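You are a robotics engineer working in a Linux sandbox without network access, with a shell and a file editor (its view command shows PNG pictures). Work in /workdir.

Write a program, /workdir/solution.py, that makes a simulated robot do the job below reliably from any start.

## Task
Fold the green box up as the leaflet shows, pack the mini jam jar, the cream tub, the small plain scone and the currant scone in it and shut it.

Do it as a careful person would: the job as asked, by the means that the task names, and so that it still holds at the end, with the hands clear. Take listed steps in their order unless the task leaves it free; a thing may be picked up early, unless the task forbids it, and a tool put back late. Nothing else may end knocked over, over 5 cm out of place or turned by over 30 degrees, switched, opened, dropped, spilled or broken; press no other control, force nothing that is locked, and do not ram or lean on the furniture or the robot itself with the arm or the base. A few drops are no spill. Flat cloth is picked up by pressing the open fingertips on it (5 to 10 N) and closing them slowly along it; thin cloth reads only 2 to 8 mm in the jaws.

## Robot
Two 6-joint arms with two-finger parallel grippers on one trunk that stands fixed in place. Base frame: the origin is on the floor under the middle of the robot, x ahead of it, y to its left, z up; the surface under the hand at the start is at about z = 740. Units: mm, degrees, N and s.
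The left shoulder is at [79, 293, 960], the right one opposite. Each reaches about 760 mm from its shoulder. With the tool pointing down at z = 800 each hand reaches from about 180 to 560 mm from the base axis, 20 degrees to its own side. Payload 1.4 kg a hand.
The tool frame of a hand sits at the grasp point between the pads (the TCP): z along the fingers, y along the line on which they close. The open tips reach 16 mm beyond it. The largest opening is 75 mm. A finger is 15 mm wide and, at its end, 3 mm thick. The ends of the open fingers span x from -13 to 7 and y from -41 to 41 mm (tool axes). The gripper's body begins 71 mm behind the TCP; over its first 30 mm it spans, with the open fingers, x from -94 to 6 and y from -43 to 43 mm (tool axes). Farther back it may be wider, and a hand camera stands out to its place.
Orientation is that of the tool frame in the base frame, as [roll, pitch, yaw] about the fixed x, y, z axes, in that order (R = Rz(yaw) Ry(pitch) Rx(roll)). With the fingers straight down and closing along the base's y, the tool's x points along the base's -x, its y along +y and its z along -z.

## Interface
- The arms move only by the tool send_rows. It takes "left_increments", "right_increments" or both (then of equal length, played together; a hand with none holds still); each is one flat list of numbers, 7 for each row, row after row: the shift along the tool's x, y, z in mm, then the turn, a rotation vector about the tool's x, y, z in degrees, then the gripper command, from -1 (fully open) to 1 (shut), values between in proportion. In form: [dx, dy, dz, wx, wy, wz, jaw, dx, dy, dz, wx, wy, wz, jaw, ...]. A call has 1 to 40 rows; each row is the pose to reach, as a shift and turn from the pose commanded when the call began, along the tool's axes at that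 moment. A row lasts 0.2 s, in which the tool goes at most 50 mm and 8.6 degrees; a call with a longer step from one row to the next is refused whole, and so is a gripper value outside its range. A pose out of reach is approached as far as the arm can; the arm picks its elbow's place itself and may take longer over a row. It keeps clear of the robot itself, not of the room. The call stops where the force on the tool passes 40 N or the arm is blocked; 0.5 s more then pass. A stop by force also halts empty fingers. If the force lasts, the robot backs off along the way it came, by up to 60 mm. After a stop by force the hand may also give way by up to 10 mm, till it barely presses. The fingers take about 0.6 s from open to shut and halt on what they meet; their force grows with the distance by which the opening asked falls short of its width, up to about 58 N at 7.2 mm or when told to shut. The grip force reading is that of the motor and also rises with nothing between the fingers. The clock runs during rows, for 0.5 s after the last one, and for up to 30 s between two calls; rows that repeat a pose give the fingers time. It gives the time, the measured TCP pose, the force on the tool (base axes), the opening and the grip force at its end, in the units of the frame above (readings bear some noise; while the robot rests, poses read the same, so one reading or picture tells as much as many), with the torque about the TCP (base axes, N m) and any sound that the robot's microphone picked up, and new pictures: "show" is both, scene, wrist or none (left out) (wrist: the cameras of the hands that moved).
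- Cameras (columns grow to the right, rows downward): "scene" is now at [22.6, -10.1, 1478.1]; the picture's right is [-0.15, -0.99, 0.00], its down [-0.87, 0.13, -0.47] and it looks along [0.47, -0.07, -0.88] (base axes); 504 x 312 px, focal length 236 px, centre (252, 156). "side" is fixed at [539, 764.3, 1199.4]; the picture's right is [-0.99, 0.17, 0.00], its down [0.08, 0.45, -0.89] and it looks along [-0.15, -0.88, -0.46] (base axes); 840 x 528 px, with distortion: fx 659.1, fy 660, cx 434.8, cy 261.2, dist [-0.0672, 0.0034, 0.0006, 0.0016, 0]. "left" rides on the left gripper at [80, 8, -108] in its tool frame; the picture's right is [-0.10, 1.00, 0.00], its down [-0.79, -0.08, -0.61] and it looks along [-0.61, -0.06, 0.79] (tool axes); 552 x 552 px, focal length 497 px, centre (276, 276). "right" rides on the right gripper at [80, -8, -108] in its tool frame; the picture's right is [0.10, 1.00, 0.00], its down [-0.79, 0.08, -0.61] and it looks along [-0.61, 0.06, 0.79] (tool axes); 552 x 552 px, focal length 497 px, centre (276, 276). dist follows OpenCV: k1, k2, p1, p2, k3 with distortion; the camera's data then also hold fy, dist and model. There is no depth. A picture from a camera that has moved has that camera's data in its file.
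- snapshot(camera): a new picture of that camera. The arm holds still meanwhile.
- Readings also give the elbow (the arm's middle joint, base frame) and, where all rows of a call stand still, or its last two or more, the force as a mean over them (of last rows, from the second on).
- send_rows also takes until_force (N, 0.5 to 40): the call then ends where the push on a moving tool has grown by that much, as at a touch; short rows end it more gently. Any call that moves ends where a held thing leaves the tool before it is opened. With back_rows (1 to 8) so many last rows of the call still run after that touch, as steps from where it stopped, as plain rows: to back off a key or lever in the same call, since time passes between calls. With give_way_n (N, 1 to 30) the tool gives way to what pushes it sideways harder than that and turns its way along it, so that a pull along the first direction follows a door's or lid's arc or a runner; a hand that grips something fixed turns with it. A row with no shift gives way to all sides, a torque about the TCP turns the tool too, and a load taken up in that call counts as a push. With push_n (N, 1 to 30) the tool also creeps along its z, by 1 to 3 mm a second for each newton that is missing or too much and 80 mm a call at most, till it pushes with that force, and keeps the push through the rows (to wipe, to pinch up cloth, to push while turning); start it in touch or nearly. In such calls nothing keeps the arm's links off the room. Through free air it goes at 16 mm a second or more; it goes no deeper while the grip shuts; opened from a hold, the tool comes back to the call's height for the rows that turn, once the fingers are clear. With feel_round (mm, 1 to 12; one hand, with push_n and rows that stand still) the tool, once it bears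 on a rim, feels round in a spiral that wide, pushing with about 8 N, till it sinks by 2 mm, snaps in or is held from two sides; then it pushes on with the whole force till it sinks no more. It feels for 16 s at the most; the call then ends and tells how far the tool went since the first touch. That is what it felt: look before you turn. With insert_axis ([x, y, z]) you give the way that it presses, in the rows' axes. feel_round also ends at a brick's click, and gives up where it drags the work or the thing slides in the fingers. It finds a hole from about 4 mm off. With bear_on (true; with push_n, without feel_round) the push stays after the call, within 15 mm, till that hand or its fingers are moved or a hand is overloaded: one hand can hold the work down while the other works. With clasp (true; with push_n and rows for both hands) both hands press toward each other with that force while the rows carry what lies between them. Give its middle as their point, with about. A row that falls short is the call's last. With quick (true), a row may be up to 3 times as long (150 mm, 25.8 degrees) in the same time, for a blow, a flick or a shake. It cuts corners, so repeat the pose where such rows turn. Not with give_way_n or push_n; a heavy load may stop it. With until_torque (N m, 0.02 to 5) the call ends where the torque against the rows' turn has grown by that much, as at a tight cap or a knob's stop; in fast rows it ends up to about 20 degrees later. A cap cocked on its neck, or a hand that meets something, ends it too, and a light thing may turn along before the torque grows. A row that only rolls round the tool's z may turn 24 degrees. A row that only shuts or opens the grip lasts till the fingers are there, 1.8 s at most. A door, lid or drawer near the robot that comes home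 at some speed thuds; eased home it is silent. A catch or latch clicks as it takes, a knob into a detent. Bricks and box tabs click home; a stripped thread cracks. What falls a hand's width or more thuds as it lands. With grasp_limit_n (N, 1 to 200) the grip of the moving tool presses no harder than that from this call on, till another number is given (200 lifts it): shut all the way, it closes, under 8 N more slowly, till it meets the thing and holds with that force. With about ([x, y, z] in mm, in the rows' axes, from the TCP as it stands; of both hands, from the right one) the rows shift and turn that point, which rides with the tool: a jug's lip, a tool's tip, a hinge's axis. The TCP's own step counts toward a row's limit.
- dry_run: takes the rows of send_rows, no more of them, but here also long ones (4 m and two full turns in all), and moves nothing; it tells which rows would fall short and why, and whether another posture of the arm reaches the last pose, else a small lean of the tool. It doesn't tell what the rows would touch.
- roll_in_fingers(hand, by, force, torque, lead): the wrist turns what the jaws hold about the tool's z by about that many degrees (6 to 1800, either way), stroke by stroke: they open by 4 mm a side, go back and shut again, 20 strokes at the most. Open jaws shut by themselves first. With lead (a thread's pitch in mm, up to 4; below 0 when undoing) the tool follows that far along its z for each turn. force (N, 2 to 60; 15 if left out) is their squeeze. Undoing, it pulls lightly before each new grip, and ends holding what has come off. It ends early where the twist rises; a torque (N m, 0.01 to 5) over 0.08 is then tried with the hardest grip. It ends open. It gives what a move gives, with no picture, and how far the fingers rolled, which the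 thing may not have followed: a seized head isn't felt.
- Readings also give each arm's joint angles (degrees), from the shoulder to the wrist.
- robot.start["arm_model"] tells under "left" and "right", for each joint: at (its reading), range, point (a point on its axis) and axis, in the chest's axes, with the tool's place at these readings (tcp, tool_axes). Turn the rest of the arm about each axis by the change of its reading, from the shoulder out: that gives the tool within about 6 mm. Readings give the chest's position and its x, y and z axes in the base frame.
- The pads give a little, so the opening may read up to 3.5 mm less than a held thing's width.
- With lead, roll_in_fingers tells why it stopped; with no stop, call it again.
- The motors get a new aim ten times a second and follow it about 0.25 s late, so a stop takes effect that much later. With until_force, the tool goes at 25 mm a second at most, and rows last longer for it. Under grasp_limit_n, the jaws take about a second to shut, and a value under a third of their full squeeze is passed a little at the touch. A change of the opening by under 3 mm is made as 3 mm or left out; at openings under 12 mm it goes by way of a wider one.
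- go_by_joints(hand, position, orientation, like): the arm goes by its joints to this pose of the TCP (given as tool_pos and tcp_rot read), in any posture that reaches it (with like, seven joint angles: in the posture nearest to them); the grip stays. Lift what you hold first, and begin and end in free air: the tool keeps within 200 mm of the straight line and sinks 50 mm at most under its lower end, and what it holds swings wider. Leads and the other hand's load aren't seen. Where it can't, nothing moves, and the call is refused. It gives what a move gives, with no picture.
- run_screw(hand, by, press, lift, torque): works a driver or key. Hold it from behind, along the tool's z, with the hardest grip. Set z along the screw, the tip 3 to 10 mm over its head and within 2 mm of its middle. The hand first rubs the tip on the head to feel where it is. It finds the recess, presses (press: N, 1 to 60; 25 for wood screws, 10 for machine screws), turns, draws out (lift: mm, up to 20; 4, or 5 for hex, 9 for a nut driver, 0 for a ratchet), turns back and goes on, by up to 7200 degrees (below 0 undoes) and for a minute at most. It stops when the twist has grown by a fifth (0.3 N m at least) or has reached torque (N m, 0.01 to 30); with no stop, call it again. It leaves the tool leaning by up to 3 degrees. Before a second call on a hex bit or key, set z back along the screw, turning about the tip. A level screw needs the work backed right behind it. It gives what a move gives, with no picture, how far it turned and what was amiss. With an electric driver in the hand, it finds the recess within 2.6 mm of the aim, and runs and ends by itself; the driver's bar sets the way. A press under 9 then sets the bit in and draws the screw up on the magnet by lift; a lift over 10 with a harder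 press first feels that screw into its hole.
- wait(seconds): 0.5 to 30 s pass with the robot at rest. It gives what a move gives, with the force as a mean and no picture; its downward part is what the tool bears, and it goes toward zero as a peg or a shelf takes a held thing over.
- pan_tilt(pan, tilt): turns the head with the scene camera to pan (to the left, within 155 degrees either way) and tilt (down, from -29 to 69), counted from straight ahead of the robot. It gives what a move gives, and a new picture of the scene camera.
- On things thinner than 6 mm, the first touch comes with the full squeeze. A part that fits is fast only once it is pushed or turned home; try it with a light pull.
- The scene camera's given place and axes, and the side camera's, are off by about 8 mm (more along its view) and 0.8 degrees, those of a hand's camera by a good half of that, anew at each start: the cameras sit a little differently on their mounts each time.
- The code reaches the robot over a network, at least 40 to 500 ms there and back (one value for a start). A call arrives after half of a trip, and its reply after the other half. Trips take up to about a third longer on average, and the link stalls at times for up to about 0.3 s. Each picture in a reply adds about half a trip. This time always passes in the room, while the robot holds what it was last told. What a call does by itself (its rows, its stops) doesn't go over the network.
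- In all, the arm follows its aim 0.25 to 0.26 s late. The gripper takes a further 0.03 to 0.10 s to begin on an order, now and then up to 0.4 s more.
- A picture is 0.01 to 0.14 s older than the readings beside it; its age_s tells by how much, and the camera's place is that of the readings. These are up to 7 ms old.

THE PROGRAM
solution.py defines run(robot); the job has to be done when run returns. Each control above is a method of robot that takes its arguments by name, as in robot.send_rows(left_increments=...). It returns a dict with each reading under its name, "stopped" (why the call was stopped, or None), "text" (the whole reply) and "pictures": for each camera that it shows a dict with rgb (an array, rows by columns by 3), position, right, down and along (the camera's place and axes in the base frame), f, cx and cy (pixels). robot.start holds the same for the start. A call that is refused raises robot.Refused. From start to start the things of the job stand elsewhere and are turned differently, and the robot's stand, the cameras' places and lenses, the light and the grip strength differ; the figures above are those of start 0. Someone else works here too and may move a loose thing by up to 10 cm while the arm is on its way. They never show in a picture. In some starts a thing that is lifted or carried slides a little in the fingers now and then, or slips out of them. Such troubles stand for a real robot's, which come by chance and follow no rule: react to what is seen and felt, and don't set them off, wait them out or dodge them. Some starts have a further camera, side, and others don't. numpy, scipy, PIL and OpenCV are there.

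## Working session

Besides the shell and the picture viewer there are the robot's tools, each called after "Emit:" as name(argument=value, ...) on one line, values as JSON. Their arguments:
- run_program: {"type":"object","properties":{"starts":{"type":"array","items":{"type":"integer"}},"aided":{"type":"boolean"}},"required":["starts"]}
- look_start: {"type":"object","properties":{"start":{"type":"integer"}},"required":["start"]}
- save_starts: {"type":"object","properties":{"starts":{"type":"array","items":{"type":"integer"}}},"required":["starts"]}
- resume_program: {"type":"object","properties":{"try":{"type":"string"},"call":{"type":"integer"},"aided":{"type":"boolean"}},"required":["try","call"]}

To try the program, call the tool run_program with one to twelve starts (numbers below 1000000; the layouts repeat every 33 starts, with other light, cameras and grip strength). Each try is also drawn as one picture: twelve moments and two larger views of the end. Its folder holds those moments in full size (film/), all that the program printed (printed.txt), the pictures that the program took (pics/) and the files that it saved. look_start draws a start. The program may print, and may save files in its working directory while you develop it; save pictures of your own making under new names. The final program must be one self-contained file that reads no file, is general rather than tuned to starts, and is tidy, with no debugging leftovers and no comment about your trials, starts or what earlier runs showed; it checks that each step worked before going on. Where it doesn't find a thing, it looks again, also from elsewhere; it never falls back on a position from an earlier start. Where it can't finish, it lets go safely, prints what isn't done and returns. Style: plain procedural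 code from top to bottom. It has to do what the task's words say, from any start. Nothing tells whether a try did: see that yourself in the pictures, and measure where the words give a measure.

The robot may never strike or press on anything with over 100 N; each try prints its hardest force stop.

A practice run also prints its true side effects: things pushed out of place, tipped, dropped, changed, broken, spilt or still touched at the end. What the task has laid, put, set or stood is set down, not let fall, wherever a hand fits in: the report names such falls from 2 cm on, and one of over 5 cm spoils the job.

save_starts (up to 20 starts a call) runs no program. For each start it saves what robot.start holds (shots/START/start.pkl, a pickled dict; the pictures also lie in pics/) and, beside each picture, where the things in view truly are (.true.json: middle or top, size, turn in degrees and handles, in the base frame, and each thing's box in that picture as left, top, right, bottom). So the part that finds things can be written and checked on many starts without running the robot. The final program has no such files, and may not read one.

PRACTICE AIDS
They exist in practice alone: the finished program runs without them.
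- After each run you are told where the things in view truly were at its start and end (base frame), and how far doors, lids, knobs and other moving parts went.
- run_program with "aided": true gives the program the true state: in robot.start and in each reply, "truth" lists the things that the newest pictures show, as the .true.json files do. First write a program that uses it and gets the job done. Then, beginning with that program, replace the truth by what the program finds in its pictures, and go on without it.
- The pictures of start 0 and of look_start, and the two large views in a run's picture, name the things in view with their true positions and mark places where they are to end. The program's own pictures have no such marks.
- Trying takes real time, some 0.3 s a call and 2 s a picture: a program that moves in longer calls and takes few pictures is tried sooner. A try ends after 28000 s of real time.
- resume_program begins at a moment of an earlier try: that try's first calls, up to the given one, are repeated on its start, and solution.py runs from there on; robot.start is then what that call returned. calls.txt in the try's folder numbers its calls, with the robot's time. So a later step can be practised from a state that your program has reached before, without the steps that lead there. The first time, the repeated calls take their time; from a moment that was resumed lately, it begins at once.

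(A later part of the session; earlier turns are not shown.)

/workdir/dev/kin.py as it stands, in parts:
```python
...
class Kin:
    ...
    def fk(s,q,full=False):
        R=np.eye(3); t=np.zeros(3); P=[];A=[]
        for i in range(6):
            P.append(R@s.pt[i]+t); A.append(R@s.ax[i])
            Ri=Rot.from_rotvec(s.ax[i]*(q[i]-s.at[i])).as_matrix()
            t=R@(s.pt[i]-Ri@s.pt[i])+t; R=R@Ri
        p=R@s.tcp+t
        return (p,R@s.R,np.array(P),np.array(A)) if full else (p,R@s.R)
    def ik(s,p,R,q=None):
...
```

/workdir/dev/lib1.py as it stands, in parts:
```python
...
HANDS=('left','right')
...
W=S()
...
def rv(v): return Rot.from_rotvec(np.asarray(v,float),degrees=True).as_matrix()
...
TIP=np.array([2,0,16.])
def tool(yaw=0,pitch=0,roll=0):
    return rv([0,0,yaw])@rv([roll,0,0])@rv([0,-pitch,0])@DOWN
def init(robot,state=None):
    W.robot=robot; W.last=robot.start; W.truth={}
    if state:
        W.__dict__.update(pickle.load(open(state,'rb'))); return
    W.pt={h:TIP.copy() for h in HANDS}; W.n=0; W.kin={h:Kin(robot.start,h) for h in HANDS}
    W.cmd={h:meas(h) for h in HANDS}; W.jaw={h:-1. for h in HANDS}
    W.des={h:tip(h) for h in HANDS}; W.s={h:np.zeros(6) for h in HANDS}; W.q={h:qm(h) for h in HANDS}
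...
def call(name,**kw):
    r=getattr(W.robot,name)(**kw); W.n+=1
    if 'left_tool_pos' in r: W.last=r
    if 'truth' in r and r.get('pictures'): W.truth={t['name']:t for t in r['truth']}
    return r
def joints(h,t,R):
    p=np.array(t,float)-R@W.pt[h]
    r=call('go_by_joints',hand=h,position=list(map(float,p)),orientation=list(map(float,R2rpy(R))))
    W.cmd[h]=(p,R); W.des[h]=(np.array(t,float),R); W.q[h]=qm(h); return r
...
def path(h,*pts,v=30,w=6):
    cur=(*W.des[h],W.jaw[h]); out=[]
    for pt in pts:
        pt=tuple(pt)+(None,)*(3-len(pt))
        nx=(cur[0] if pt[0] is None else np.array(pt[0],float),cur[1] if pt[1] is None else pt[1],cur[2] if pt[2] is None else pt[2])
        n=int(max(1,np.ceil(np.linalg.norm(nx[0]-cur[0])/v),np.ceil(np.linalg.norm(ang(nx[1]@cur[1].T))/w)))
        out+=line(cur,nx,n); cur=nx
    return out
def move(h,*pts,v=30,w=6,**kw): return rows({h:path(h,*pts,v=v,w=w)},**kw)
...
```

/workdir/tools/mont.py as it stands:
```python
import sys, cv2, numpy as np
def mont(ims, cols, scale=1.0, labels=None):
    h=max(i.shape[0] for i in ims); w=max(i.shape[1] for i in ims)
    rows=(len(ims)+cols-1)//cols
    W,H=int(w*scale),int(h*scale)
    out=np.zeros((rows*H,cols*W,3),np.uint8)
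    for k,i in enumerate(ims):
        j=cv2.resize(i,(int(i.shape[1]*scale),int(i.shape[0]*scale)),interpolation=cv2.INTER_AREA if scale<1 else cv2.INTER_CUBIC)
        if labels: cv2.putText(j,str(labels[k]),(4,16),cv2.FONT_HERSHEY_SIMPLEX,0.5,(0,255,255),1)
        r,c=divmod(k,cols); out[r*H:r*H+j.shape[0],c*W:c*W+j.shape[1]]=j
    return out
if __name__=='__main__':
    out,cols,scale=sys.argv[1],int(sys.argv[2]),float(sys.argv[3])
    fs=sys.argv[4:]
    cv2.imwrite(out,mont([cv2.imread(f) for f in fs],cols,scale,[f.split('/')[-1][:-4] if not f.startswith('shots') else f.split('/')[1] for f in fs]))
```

```bash
cd /workdir; cat > dev/body.py <<'E'
import numpy as np
def seg(a,b,r,n): return [(*(np.array(a,float)+(np.array(b,float)-a)*k/(n-1)),r) for k in range(n)]
def hand_spheres(gap,side):
    s=[]
    for g in (-1,1):
        y=g*gap/2
        s+=seg([2,y+g*2,11],[0,y+g*5,-12],6,4)+seg([-4,y+g*9,-28],[-4,y+g*12,-50],12,3)+seg([-12,y+g*4,-2],[-42,y+g*8,-33],7,5)+seg([-28,y+g*11,-45],[-84,y+g*11,-58],12,5)
    for y in (-22,22): s+=seg([-10,y,-72],[-80,y,-72],20,4)
    s+=seg([-43,0,-95],[-43,0,-175],31,4)+seg([-10,side*4,-112],[70,side*8,-112],8,5)+[(87,side*8,-112,20)]
    return np.array(s)
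def spheres(K,q,gap,side):
    p,R,P,A=K.fk(q,True)
    h=hand_spheres(gap,side); h[:,:3]=h[:,:3]@R.T+p
    c=p+R@[-43.5,0,-168]; a=P[4]-c; a/=np.linalg.norm(a)
    s=seg(c+a*50,c+a*72,32,2)+seg(c+a*72,P[3]+a*62,32,3)+seg(P[3]+a*62,P[3],34,3)+seg(P[3]-A[3]*20,P[3]+A[3]*20,36,2)+seg(P[3],P[2],36,8)
    return np.r_[h,np.array(s)]
def clearance(a,b):
    d=np.linalg.norm(a[:,None,:3]-b[None,:,:3],axis=2)-a[:,None,3]-b[None,:,3]
    i=np.unravel_index(d.argmin(),d.shape); return d[i],i
E
python3 - <<'E'
import sys,pickle,re,numpy as np
sys.path.insert(0,'dev')
from kin import *; from body import *
D,m=pickle.load(open('runs/013_start20/d.pkl','rb'))
KL,KR=Kin({'arm_model':m},'left'),Kin({'arm_model':m},'right')
nh=len(hand_spheres(0,1)); print(nh)
def nm(i): return 'fing' if i<34 else 'plate' if i<42 else 'cyl' if i<46 else 'cam' if i<nh else 'j5' if i<nh+5 else 'j4' if i<nh+10 else 'fore'
out=[]
for ql,t,R,txt in D:
    g=re.search(r'row (\d+): (.*?); short by ([\d.]+)',txt)
    if not g or 'other arm' not in g[2] or int(g[1])<2: continue
    k=int(g[1]); tt=t+[0,10*(k-1)-float(g[3]),0]
    q=KR.ik(tt-R@[2,0,16],R)[0]
    d,i=clearance(spheres(KL,ql,0,1),spheres(KR,q,75,-1)); out.append((round(d),nm(i[0]),nm(i[1]),float(g[3])))
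print(*[f'{a}:{b}-{c}' for a,b,c,_ in sorted(out)])
E
```

```text
52
-33:cam-cyl -30:plate-fing -30:plate-plate -28:plate-plate -27:plate-fing -27:plate-fing -26:cam-cyl -19:plate-fing -14:fing-plate -14:j4-j4 -14:j4-j4 -14:plate-fing -14:plate-plate -13:plate-cam -13:plate-fing -13:plate-fing -12:j4-j4 -12:j4-j4 -12:plate-fing -12:plate-fing -11:plate-fing -10:j4-j4 -10:j4-j4 -10:j4-j5 -10:j5-j4 -9:j4-j4 -9:j5-fore -8:cam-cyl -8:j5-j4 -8:j5-j4 -8:plate-plate -7:j5-j4 -7:j5-j4 -4:j4-j4 -4:j5-j4 -4:plate-fing -3:cam-cyl -3:j4-j4 -3:j5-j4 -2:fing-fing -2:j4-j4 -2:j5-j5 -2:j5-j5 -2:j5-plate -1:j5-j5 -1:j5-j5 -1:j5-j5 -1:plate-fing -1:plate-j5 0:j4-j4 0:j4-j5 0:j4-j5 0:j5-j5 0:plate-fing 1:cam-j5 1:j5-fore 1:j5-j4 1:j5-j5 1:j5-j5 1:j5-j5 2:j5-j5 2:j5-j5 3:cam-j5 3:j4-j4 3:j5-cam 3:j5-j4 3:j5-j5 3:j5-j5 4:j5-j5 5:j5-j4 5:j5-j5 6:j5-j5 7:j5-fing 7:j5-j5 8:j5-j5
```

```bash
cd /workdir
python3 - <<'E'
import pickle,json,glob,numpy as np,cv2,sys
sys.path.insert(0,'tools')
from mont import mont
def rect(s,h,x0,x1,y0,y1,k=2.5):
    st=pickle.load(open(f'shots/{s}/start.pkl','rb')); c=st['pictures'][h]
    b=[t for t in json.load(open(f'shots/{s}/pics/000_scene.true.json'))['things'] if t['name']=='green box'][0]
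    a=np.radians(b['yaw']); X,Y=np.meshgrid(np.arange(x0,x1,1/k),np.arange(y1,y0,-1/k))
    P=np.stack([b['centre'][0]+X*np.cos(a)-Y*np.sin(a),b['centre'][1]+X*np.sin(a)+Y*np.cos(a),X*0+743],-1)-c['position']
    z=P@c['along']; u=c['cx']+c['f']*(P@c['right'])/z; v=c['cy']+c['f']*(P@c['down'])/z
    im=cv2.remap(c['rgb'][...,::-1].copy(),u.astype('f4'),v.astype('f4'),cv2.INTER_CUBIC)
    return cv2.convertScaleAbs(im,alpha=1.5)
cv2.imwrite('view/a.png',mont([rect(s,h,-260,260,-140,330,1.0) for s,h in ((25,'right'),(17,'right'),(14,'left'),(26,'left'),(26,'right'),(12,'left'))],3))
E
```

```text
(no output)
```

View /workdir/view/a.png

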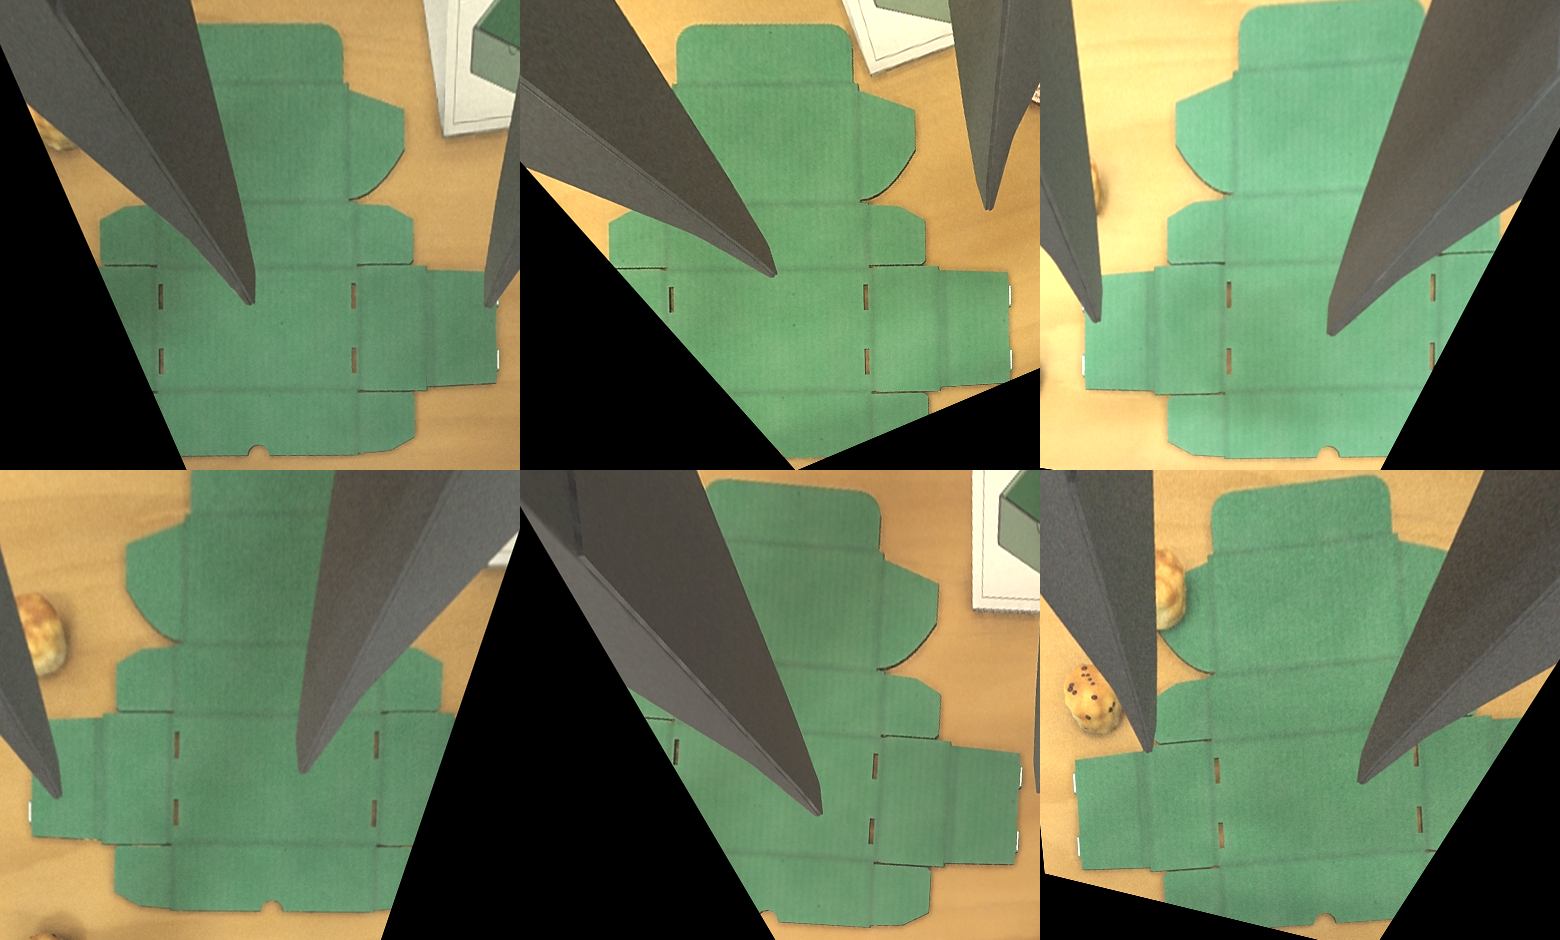

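```bash
cd /workdir; ls; ls dev tools runs; cat dev/lib1.py
```

```text
dev
pics
runs
shots
solution.py
start0
tools
view
dev:
__pycache__
body.py
kin.py
lib0.py
lib1.py

runs:
003_start3
004_start3
005_start25
006_start25
007_start25
008_start2
008_start36
009_start2
010_start2
011_start2
012_start2
013_start20

tools:
geo.py
last.sh
mont.py
import numpy as np, pickle, sys, time, os
from scipy.spatial.transform import Rotation as Rot
from kin import Kin
HANDS=('left','right')
class S: pass
W=S()
LOG=open('log.txt','a')
np.set_printoptions(suppress=True,linewidth=200,precision=1)
def log(*a): print(*a,file=LOG,flush=True)
def rpy2R(a): return Rot.from_euler('xyz',a,degrees=True).as_matrix()
def R2rpy(R): return Rot.from_matrix(R).as_euler('xyz',degrees=True)
def rv(v): return Rot.from_rotvec(np.asarray(v,float),degrees=True).as_matrix()
def ang(R): return Rot.from_matrix(R).as_rotvec(degrees=True)
DOWN=np.diag([-1.,1,-1])
LAG=np.radians([.27,.7,.57,.42,.47,.42]); BIAS=np.radians([0,0,-.2,.05,0,0])
TIP=np.array([2,0,16.])
def tool(yaw=0,pitch=0,roll=0):
    return rv([0,0,yaw])@rv([roll,0,0])@rv([0,-pitch,0])@DOWN
def init(robot,state=None):
    W.robot=robot; W.last=robot.start; W.truth={}
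    if state:
        W.__dict__.update(pickle.load(open(state,'rb'))); return
    W.pt={h:TIP.copy() for h in HANDS}; W.n=0; W.kin={h:Kin(robot.start,h) for h in HANDS}
    W.cmd={h:meas(h) for h in HANDS}; W.jaw={h:-1. for h in HANDS}
    W.des={h:tip(h) for h in HANDS}; W.s={h:np.zeros(6) for h in HANDS}; W.q={h:qm(h) for h in HANDS}
def save(name):
    pickle.dump({k:v for k,v in W.__dict__.items() if k not in('robot','last')},open(name+'.pkl','wb')); log('SAVED',name,'call',W.n)
def meas(h): return np.array(W.last[h+'_tool_pos']),rpy2R(W.last[h+'_tcp_rot'])
def tip(h):
    p,R=meas(h); return p+R@W.pt[h],R
def qm(h): return W.kin[h].ik(*meas(h),np.radians(np.array(W.last[h+'_joint angles'])[[0,1,3,4,5,6]]))[0]
def call(name,**kw):
    r=getattr(W.robot,name)(**kw); W.n+=1
    if 'left_tool_pos' in r: W.last=r
    if 'truth' in r and r.get('pictures'): W.truth={t['name']:t for t in r['truth']}
    return r
def joints(h,t,R):
    p=np.array(t,float)-R@W.pt[h]
    r=call('go_by_joints',hand=h,position=list(map(float,p)),orientation=list(map(float,R2rpy(R))))
    W.cmd[h]=(p,R); W.des[h]=(np.array(t,float),R); W.q[h]=qm(h); return r
def line(a,b,n):
    w=ang(b[1]@a[1].T)
    return [(a[0]+(b[0]-a[0])*k/n,rv(w*k/n)@a[1],b[2]) for k in range(1,n+1)]
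def comp(h,path,use=True):
    K=W.kin[h]; q=W.q[h]; s=W.s[h]; out=[]
    for t,R,j in path:
        q1,e,m=K.ik(t-R@W.pt[h],R,q)
        if e>1 or m.min()<2: log('UNREACH',h,t,R2rpy(R),e,m); raise RuntimeError('unreachable')
        s=np.clip(s+(q1-q)/np.radians(0.1),-1,1); q=q1
        out.append((*K.fk(q+BIAS+LAG*s*use),j))
    W.q[h]=q; W.s[h]=s; W.des[h]=path[-1][:2]
    return out
def raw(paths,**kw):
    n=max(map(len,paths.values()))
    for i in range(0,n,40):
        args={}; end={}
        for h,path in paths.items():
            path=(path+[path[-1]]*n)[:n][i:i+40]; p0,R0=W.cmd[h]
            args[h+'_increments']=[float(x) for p,R,j in path for x in (*(R0.T@(p-p0)),*ang(R0.T@R),j)]
            end[h]=path[-1]
        r=call('send_rows',**args,**kw)
        for h in paths: W.cmd[h]=end[h][:2]; W.jaw[h]=end[h][2]
        if 'short' in r['text']: log('SHORT',r['text'].split('\n')[-1])
        if r['stopped']:
            log('STOP',r['stopped'])
            for h in paths: W.cmd[h]=meas(h); W.des[h]=tip(h); W.q[h]=qm(h)
            break
    return r
def rows(paths,**kw): return raw({h:comp(h,p) for h,p in paths.items()},**kw)
def path(h,*pts,v=30,w=6):
    cur=(*W.des[h],W.jaw[h]); out=[]
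    for pt in pts:
        pt=tuple(pt)+(None,)*(3-len(pt))
        nx=(cur[0] if pt[0] is None else np.array(pt[0],float),cur[1] if pt[1] is None else pt[1],cur[2] if pt[2] is None else pt[2])
        n=int(max(1,np.ceil(np.linalg.norm(nx[0]-cur[0])/v),np.ceil(np.linalg.norm(ang(nx[1]@cur[1].T))/w)))
        out+=line(cur,nx,n); cur=nx
    return out
def move(h,*pts,v=30,w=6,**kw): return rows({h:path(h,*pts,v=v,w=w)},**kw)
def snap(c): return call('snapshot',camera=c)['pictures'][c]
def state(h,tag=''):
    p,R=tip(h)
    log(f'#{W.n} t{W.last["clock"]}',tag,h[0],'tip',p,'err',p-W.des[h][0],'rerr',ang(R@W.des[h][1].T),'F',W.last[h+'_force'],'gap',W.last[h+'_finger_gap'],W.last.get('sound',''))
def short(n): return ''.join(w[0] if w in('left','right') else w[:3].capitalize() for w in n.split()[2:])
def angles(tag=''):
    log(f'#{W.n}',tag,'TRUTH',' '.join(f"{short(n)}={t['now']:.0f}" for n,t in sorted(W.truth.items()) if 'now' in t and abs(t['now'])>0.5),*[(t['centre'],t['yaw'],t['tilt']) for n,t in W.truth.items() if n=='green box'])

def point(h,pt):
    t,R=W.des[h]; W.des[h]=(t+R@(np.array(pt,float)-W.pt[h]),R); W.pt[h]=np.array(pt,float)
def gap2jaw(g): return 1-2*g/75.
def touch(h,z0=730,step=3):
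    "go down till the tip stays behind; returns z of the surface"
    t,R=W.des[h]
    move(h,([t[0],t[1],z0],),v=6); z=tip(h)[0][2]; log('touch',h,z); return z
```

```bash
cd /workdir; cat dev/kin.py dev/body.py tools/geo.py tools/last.sh; cat solution.py; cat shots/2/pics/000_scene.true.json | head -150
```

```text
import numpy as np
from scipy.spatial.transform import Rotation as Rot
class Kin:
    def __init__(s,start,hand):
        m=start['arm_model'][hand]; idx=[0,1,3,4,5,6]
        s.at=np.radians(np.array(m['at'])[idx]); s.rng=np.radians(np.array(m['range'])[idx])
        s.pt=np.array(m['point'])[idx]+[0,0,960.]; s.ax=np.array(m['axis'])[idx]; s.ax/=np.linalg.norm(s.ax,axis=1)[:,None]
        s.tcp=np.array(m['tcp'])+[0,0,960.]; s.R=Rot.from_matrix(np.array(m['tool_axes']).T).as_matrix()
    def fk(s,q,full=False):
        R=np.eye(3); t=np.zeros(3); P=[];A=[]
        for i in range(6):
            P.append(R@s.pt[i]+t); A.append(R@s.ax[i])
            Ri=Rot.from_rotvec(s.ax[i]*(q[i]-s.at[i])).as_matrix()
            t=R@(s.pt[i]-Ri@s.pt[i])+t; R=R@Ri
        p=R@s.tcp+t
        return (p,R@s.R,np.array(P),np.array(A)) if full else (p,R@s.R)
    def ik(s,p,R,q=None):
        q=s.at.copy() if q is None else q.copy()
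        for it in range(60):
            p0,R0,P,A=s.fk(q,True)
            e=np.r_[p-p0,200*Rot.from_matrix(R@R0.T).as_rotvec()]
            if np.abs(e).max()<0.05: break
            J=np.r_[np.cross(A,p0-P).T,200*A.T]
            d=np.linalg.solve(J.T@J+25*np.eye(6),J.T@e)
            q=q+d*min(1,0.4/np.abs(d).max())
        return q,np.abs(e).max(),np.degrees(np.minimum(q-s.rng[:,0],s.rng[:,1]-q))
import numpy as np
def seg(a,b,r,n): return [(*(np.array(a,float)+(np.array(b,float)-a)*k/(n-1)),r) for k in range(n)]
def hand_spheres(gap,side):
    s=[]
    for g in (-1,1):
        y=g*gap/2
        s+=seg([2,y+g*2,11],[0,y+g*5,-12],6,4)+seg([-4,y+g*9,-28],[-4,y+g*12,-50],12,3)+seg([-12,y+g*4,-2],[-42,y+g*8,-33],7,5)+seg([-28,y+g*11,-45],[-84,y+g*11,-58],12,5)
    for y in (-22,22): s+=seg([-10,y,-72],[-80,y,-72],20,4)
    s+=seg([-43,0,-95],[-43,0,-175],31,4)+seg([-10,side*4,-112],[70,side*8,-112],8,5)+[(87,side*8,-112,20)]
    return np.array(s)
def spheres(K,q,gap,side):
    p,R,P,A=K.fk(q,True)
    h=hand_spheres(gap,side); h[:,:3]=h[:,:3]@R.T+p
    c=p+R@[-43.5,0,-168]; a=P[4]-c; a/=np.linalg.norm(a)
    s=seg(c+a*50,c+a*72,32,2)+seg(c+a*72,P[3]+a*62,32,3)+seg(P[3]+a*62,P[3],34,3)+seg(P[3]-A[3]*20,P[3]+A[3]*20,36,2)+seg(P[3],P[2],36,8)
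    return np.r_[h,np.array(s)]
def clearance(a,b):
    d=np.linalg.norm(a[:,None,:3]-b[None,:,:3],axis=2)-a[:,None,3]-b[None,:,3]
    i=np.unravel_index(d.argmin(),d.shape); return d[i],i
import json,glob,numpy as np,collections
acc=collections.defaultdict(list)
for s in range(33):
    T={}
    for f in glob.glob(f'/workdir/shots/{s}/pics/*.true.json'):
        for t in json.load(open(f))['things']: T[t['name']]=t
    b=T['green box']; a=np.radians(b['yaw'])
    if s==1: a+=np.pi
    ex=np.array([np.cos(a),np.sin(a),0]); ey=np.array([-np.sin(a),np.cos(a),0]); c=np.array(b['centre'])
    R=np.array([ex,ey,[0,0,1]])
    for n,t in T.items():
        if n.startswith('green box '):
            if 'top' in t and 'pivot' not in t: acc[n].append(np.r_[R@(np.array(t['top'])-c)]); continue
            row=np.r_[R@(np.array(t['centre'])-c),R@(np.array(t['pivot'])-c),R@np.array(t['axis']),t['now'],t['shut_open'],R@(np.array(t['handles'][0])-c) if 'handles' in t else [0,0,0]]
            acc[n].append(row)
np.set_printoptions(suppress=True,linewidth=200,precision=1)
for n in sorted(acc): print(f'{n:30s}',len(acc[n]),np.median(acc[n],0), np.std(acc[n],0).max().round(1))
#!/bin/bash
# last.sh [cols scale pattern]: log of the newest run and a montage of its pictures
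d=$(ls -dt /workdir/runs/*/ | head -1); echo $d; cut -c1-260 $d/log.txt; tail -5 $d/printed.txt
if [ -n "$1" ]; then python3 /workdir/tools/mont.py /workdir/view/a.png $1 $2 $(ls $d/pics/*.png | grep -v /000_ | grep -E "$3" | sort | tail -n ${4:-100}); fi
import sys; sys.path.insert(0,'/workdir/dev')
from lib1 import *
def run(robot):
    init(robot)
    rng=np.random.default_rng(1); D=[]; first=True
    joints('right',[330,-330,870],tool(0))
    for a in range(8):
        joints('left',[400,60,830] if a%2 else [350,30,830],tool([-60,0,-90,-30,0,45,-90,-120][a],[0,0,0,20,0,0,30,0][a],[0,0,0,0,-30,0,0,0][a]))
        move('left',(None,None,1))
        for k in range(14):
            R=tool(rng.uniform(-40,120),rng.uniform(-10,30),rng.uniform(-15,35)); t=np.array([rng.uniform(260,500),-330,rng.uniform(790,880)])
            q,e,m=W.kin['right'].ik(t-R@TIP,R)
            if e>1 or m.min()<5: continue
            pts=[(t,R)]+[(t+[0,10*i,0],R) for i in range(1,40)]
            p0,R0=W.cmd['right']
            inc=[float(x) for p,R_ in pts for x in (*(R0.T@(p-R_@TIP-p0)),*ang(R0.T@R_),-1)]
            try: r=robot.dry_run(right_increments=inc)
            except robot.Refused as e: log(e); continue
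            if first: log(r); first=False
            D.append((qm('left'),t,R,r['text']))
    pickle.dump((D,robot.start['arm_model']),open('d.pkl','wb'))
{"time_s": 0.0, "things": [{"name": "green box", "centre": [388.0, -44.0, 742.0], "size": [206.0, 123.0, 3.0], "yaw": -90.0, "tilt": 0, "foot_top_z": [740.0, 743.0], "box": [221, 195, 276, 231]}, {"name": "mini jam jar", "centre": [568.0, -282.0, 761.0], "size": [43.0, 43.0, 42.0], "yaw": -25.0, "tilt": 0, "foot_top_z": [740.0, 782.0]}, {"name": "green box inside", "top": [392.0, -44.0, 743.0], "size": [162.0, 96.0], "yaw": -90.0}, {"name": "cream tub", "centre": [515.0, -431.0, 757.0], "size": [52.0, 52.0, 35.0], "yaw": -10.0, "tilt": 0, "foot_top_z": [740.0, 775.0], "box": [323, 168, 335, 181]}, {"name": "small plain scone", "centre": [658.0, 192.0, 758.0], "size": [49.0, 49.0, 36.0], "yaw": 87.0, "tilt": 0, "foot_top_z": [740.0, 776.0]}, {"name": "currant scone", "centre": [363.0, 282.0, 758.0], "size": [49.0, 49.0, 36.0], "yaw": 44.0, "tilt": 0, "foot_top_z": [740.0, 776.0], "box": [153, 219, 169, 235]}, {"name": "green box right front ear", "centre": [295.0, -171.0, 742.0], "handles": [[299.0, -193.0, 742.0]], "moves": "turns", "axis": [-1.0, 0.0, 0.0], "pivot": [293.0, -144.0, 742.0], "now": -0.0, "shut_open": [90.0, 0.0], "box": [275, 223, 292, 240]}, {"name": "green box left front ear", "centre": [295.0, 84.0, 742.0], "handles": [[299.0, 106.0, 742.0]], "moves": "turns", "axis": [1.0, 0.0, 0.0], "pivot": [293.0, 56.0, 742.0], "now": -0.0, "shut_open": [90.0, 0.0], "box": [211, 231, 223, 249]}, {"name": "green box right outer wall", "centre": [389.0, -180.0, 742.0], "moves": "turns", "axis": [-1.0, 0.0, 0.0], "pivot": [388.0, -147.0, 742.0], "now": 0.0, "shut_open": [90.0, 0.0], "box": [270, 194, 292, 224]}, {"name":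 "green box right wall top", "centre": [389.0, -216.0, 742.0], "moves": "turns", "axis": [-1.0, 0.0, 0.0], "pivot": [389.0, -213.0, 742.0], "now": -0.0, "shut_open": [90.0, 0.0], "box": [285, 195, 294, 221]}, {"name": "green box right inner wall", "centre": [389.0, -252.0, 742.0], "handles": [[389.0, -277.0, 742.0]], "moves": "turns", "axis": [-1.0, 0.0, 0.0], "pivot": [389.0, -220.0, 742.0], "now": -0.0, "shut_open": [90.0, 0.0], "box": [286, 193, 309, 220]}, {"name": "green box front wall", "centre": [294.0, -44.0, 742.0], "moves": "turns", "axis": [0.0, 1.0, 0.0], "pivot": [327.0, -44.0, 742.0], "now": -0.0, "shut_open": [90.0, 0.0], "box": [223, 224, 279, 249]}, {"name": "green box left outer wall", "centre": [388.0, 93.0, 742.0], "moves": "turns", "axis": [1.0, 0.0, 0.0], "pivot": [388.0, 60.0, 742.0], "now": 0.0, "shut_open": [90.0, 0.0], "box": [204, 215, 222, 233]}, {"name": "green box right back ear", "centre": [482.0, -171.0, 742.0], "handles": [[478.0, -193.0, 742.0]], "moves": "turns", "axis": [-1.0, 0.0, 0.0], "pivot": [484.0, -143.0, 742.0], "now": -0.0, "shut_open": [90.0, 0.0], "box": [266, 183, 281, 195]}, {"name": "green box left wall top", "centre": [388.0, 129.0, 742.0], "moves": "turns", "axis": [1.0, 0.0, 0.0], "pivot": [388.0, 126.0, 742.0], "now": -0.0, "shut_open": [90.0, 0.0]}, {"name": "green box left inner wall", "centre": [388.0, 165.0, 742.0], "handles": [[388.0, 190.0, 742.0]], "moves": "turns", "axis": [1.0, 0.0, 0.0], "pivot": [388.0, 132.0, 742.0], "now": -0.0, "shut_open": [90.0, 0.0], "box": [185, 205, 203, 234]}]}
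```

View /workdir/start0/pics/000_side.png

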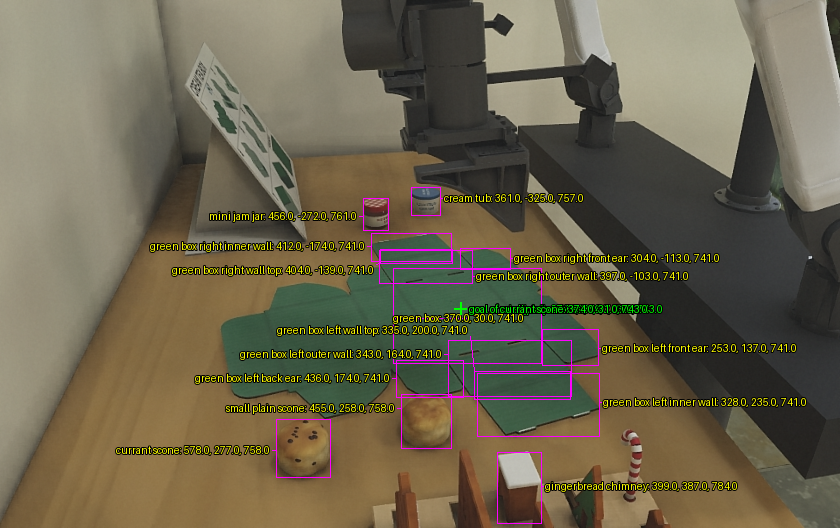

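```bash
cd /workdir; python3 tools/geo.py; ls view; ls runs/013_start20 runs/013_start20/pics; python3 -c "
import mujoco" 2>&1; pip list 2>/dev/null | head -30; which gcc g++ cc
```

```text
green box back wall            10 [ 0.1 94.3  0.   0.  61.6  0.   1.  -0.   0.   0.  90.   0.   0.   0.   0. ] 56.8
green box front wall           22 [ -0.3 -94.3   0.   -0.1 -61.5   0.   -1.    0.    0.    0.   90.    0.    0.    0.    0. ] 0.5
green box inside               33 [-0.1  4.1  2. ] 1.3
green box left back ear        15 [-127.3   93.8    0.   -99.6   95.6    0.     0.     1.     0.     0.    90.     0.  -149.    89.6    0. ] 0.8
green box left front ear       19 [-127.9  -92.9    0.  -100.2  -94.9    0.     0.     1.     0.     0.    90.     0.  -149.8  -89.     0. ] 0.7
green box left inner wall      23 [-208.8    0.5    0.  -176.2    0.7    0.     0.     1.     0.     0.    90.     0.  -233.5    0.6    0. ] 1.0
green box left lid wing        6 [-116.   187.9    0.   -91.   185.8    0.     0.     1.     0.     0.    90.     0.  -139.9  200.8    0. ] 149.5
green box left outer wall      21 [-136.6    0.1    0.  -103.4    0.3    0.     0.     1.     0.     0.    90.     0.     0.     0.     0. ] 0.7
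green box left wall top        21 [-173.     0.3    0.  -169.4    0.5    0.     0.     1.     0.     0.    90.     0.     0.     0.     0. ] 1.0
green box lid                  3 [  0.7 187.3   0.    0.  127.4   0.    1.   -0.    0.    0.   90.    0.    0.    0.    0. ] 176.8
green box right back ear       7 [127.3  92.8   0.   99.6  95.1   0.   -0.   -1.    0.    0.   90.    0.  149.   89.    0. ] 104.4
green box right front ear      26 [127.2 -93.3   0.   99.4 -95.2   0.   -0.   -1.    0.    0.   90.    0.  149.  -89.6   0. ] 57.6
green box right inner wall     18 [208.3  -0.2   0.  175.9  -0.6   0.   -0.   -1.    0.    0.   90.    0.  233.2  -0.7   0. ] 107.1
green box right lid wing       3 [116.  188.3   0.   91.6 185.8   0.    0.   -1.    0.    0.   90.    0.  141.1 200.6   0. ] 190.1
green box right outer wall     19 [136.2  -0.    0.  103.2  -0.3   0.   -0.   -1.    0.    0.   90.    0.    0.    0.    0. ] 61.1
green box right wall top       16 [172.8  -0.3   0.  169.2  -0.3   0.   -0.   -1.    0.    0.   90.    0.    0.    0.    0. ] 83.9
green box tuck flap            1 [   1.4 -277.2    0.     1.4 -247.5   -1.    -1.    -0.     0.     0.    90.     0.     1.4 -298.4    0. ] 0.0
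a.png
runs/013_start20:
calls.txt
d.pkl
film
film.png
log.txt
pics
printed.txt
solution.py

runs/013_start20/pics:
000_left.json
000_left.png
000_right.json
000_right.png
000_scene.json
000_scene.png
000_side.json
000_side.pngwhich: no gcc in (/usr/local/sbin:/usr/local/bin:/usr/sbin:/usr/bin:/sbin:/bin)
which: no g++ in (/usr/local/sbin:/usr/local/bin:/usr/sbin:/usr/bin:/sbin:/bin)
which: no cc in (/usr/local/sbin:/usr/local/bin:/usr/sbin:/usr/bin:/sbin:/bin)
```

```bash
cd /workdir; for d in runs/*/; do echo $d $(ls $d/pics/*.png | wc -l); done; cat runs/008_start2/solution.py; ls runs/008_start2/pics runs/008_start2; cat runs/008_start2/pics/$(ls runs/008_start2/pics | grep left.json | tail -1)
```

```text
runs/003_start3/ 9
runs/004_start3/ 11
runs/005_start25/ 6
runs/006_start25/ 17
runs/007_start25/ 15
runs/008_start2/ 4
runs/008_start36/ 4
runs/009_start2/ 15
runs/010_start2/ 16
runs/011_start2/ 29
runs/012_start2/ 14
runs/013_start20/ 4
import sys; sys.path.insert(0,'/workdir/dev')
from lib0 import *
def run(robot):
    init(robot)
    joints('left',[330,250,900],tool(-30)); joints('right',[330,-200,900],tool(30))
    rng=np.random.default_rng(0); D=[]
    P={'left':np.array([380,150,860.]),'right':np.array([380,-150,860.])}
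    for k in range(60):
        sc=1 if k%3==0 else 0.2
        paths={}
        for h in HANDS:
            p0,R0=W.cmd[h]
            if k%3==0: p=P[h]+rng.uniform(-1,1,3)*[70,50,40]; R=tool(rng.uniform(-20,20),rng.uniform(0,25),rng.uniform(-20,20))
            else: p=p0+rng.uniform(-12,12,3); R=rv(rng.uniform(-3,3,3))@R0
            paths[h]=path(h,(p,R),v=(30 if k%2 else 8))
        r=rows(paths)
        d={h:(W.cmd[h],meas(h),r[h+'_joint angles'],r[h+'_force']) for h in HANDS}; d['t']=r['clock']
        if k%5==0:
            r=call('wait',seconds=1.5); d['after']={h:(meas(h),r[h+'_joint angles']) for h in HANDS}
        D.append(d)
    pickle.dump((D,robot.start['arm_model']),open('d.pkl','wb'))
runs/008_start2:
calls.txt
d.pkl
film
film.png
log.txt
pics
printed.txt
solution.py

runs/008_start2/pics:
000_left.json
000_left.png
000_right.json
000_right.png
000_scene.json
000_scene.png
000_side.json
000_side.png
{"position": [187.1, 61.6, 1065.5], "right": [0.1032, 0.9946, -0.012], "down": [0.7876, -0.0745, 0.6118], "along": [0.6075, -0.0726, -0.791], "f": 496.6, "cx": 276.0, "cy": 276.0, "age_s": 0.091}
```

```bash
cd /workdir; cat > solution.py <<'EOF'
import sys; sys.path.insert(0,'/workdir/dev')
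from lib1 import *
def run(robot):
    init(robot)
    T={t['name']:t for t in robot.start['truth']}; b=T['green box']; c=np.array(b['centre']); a=np.radians(b['yaw']); B=rv([0,0,b['yaw']])
    rng=np.random.default_rng(0); D=[]
    park={'left':([260,400,1000],tool(30)),'right':([260,-400,1000],tool(-30))}
    for h in HANDS: joints(h,*park[h])
    r=call('pan_tilt',pan=0,tilt=62); D.append(('scene',r))
    for h,sg in (('left',1),('right',-1)):
        n=0
        while n<26:
            t=c+B@[rng.uniform(-200,200),rng.uniform(-130,220),0]; t[2]=rng.uniform(800,900)
            R=tool(rng.uniform(-130,130),rng.uniform(-15,35),rng.uniform(-25,25))
            K=W.kin[h]
            q,e,m=K.ik(t-R@TIP,R)
            if e>1 or m.min()<8 or t[1]*sg<-130: continue
            try: joints(h,t,R)
            except robot.Refused as e: continue
            n+=1
            move(h,(t+rng.uniform(-10,10,3),None,[-1,1,0][n%3]),(None,None,None),show='wrist')
            D.append((h,W.last,W.s[h].copy()))
        joints(h,*park[h])
    pickle.dump((D,robot.start),open('d.pkl','wb'))
EOF
```

```text
(no output)
```

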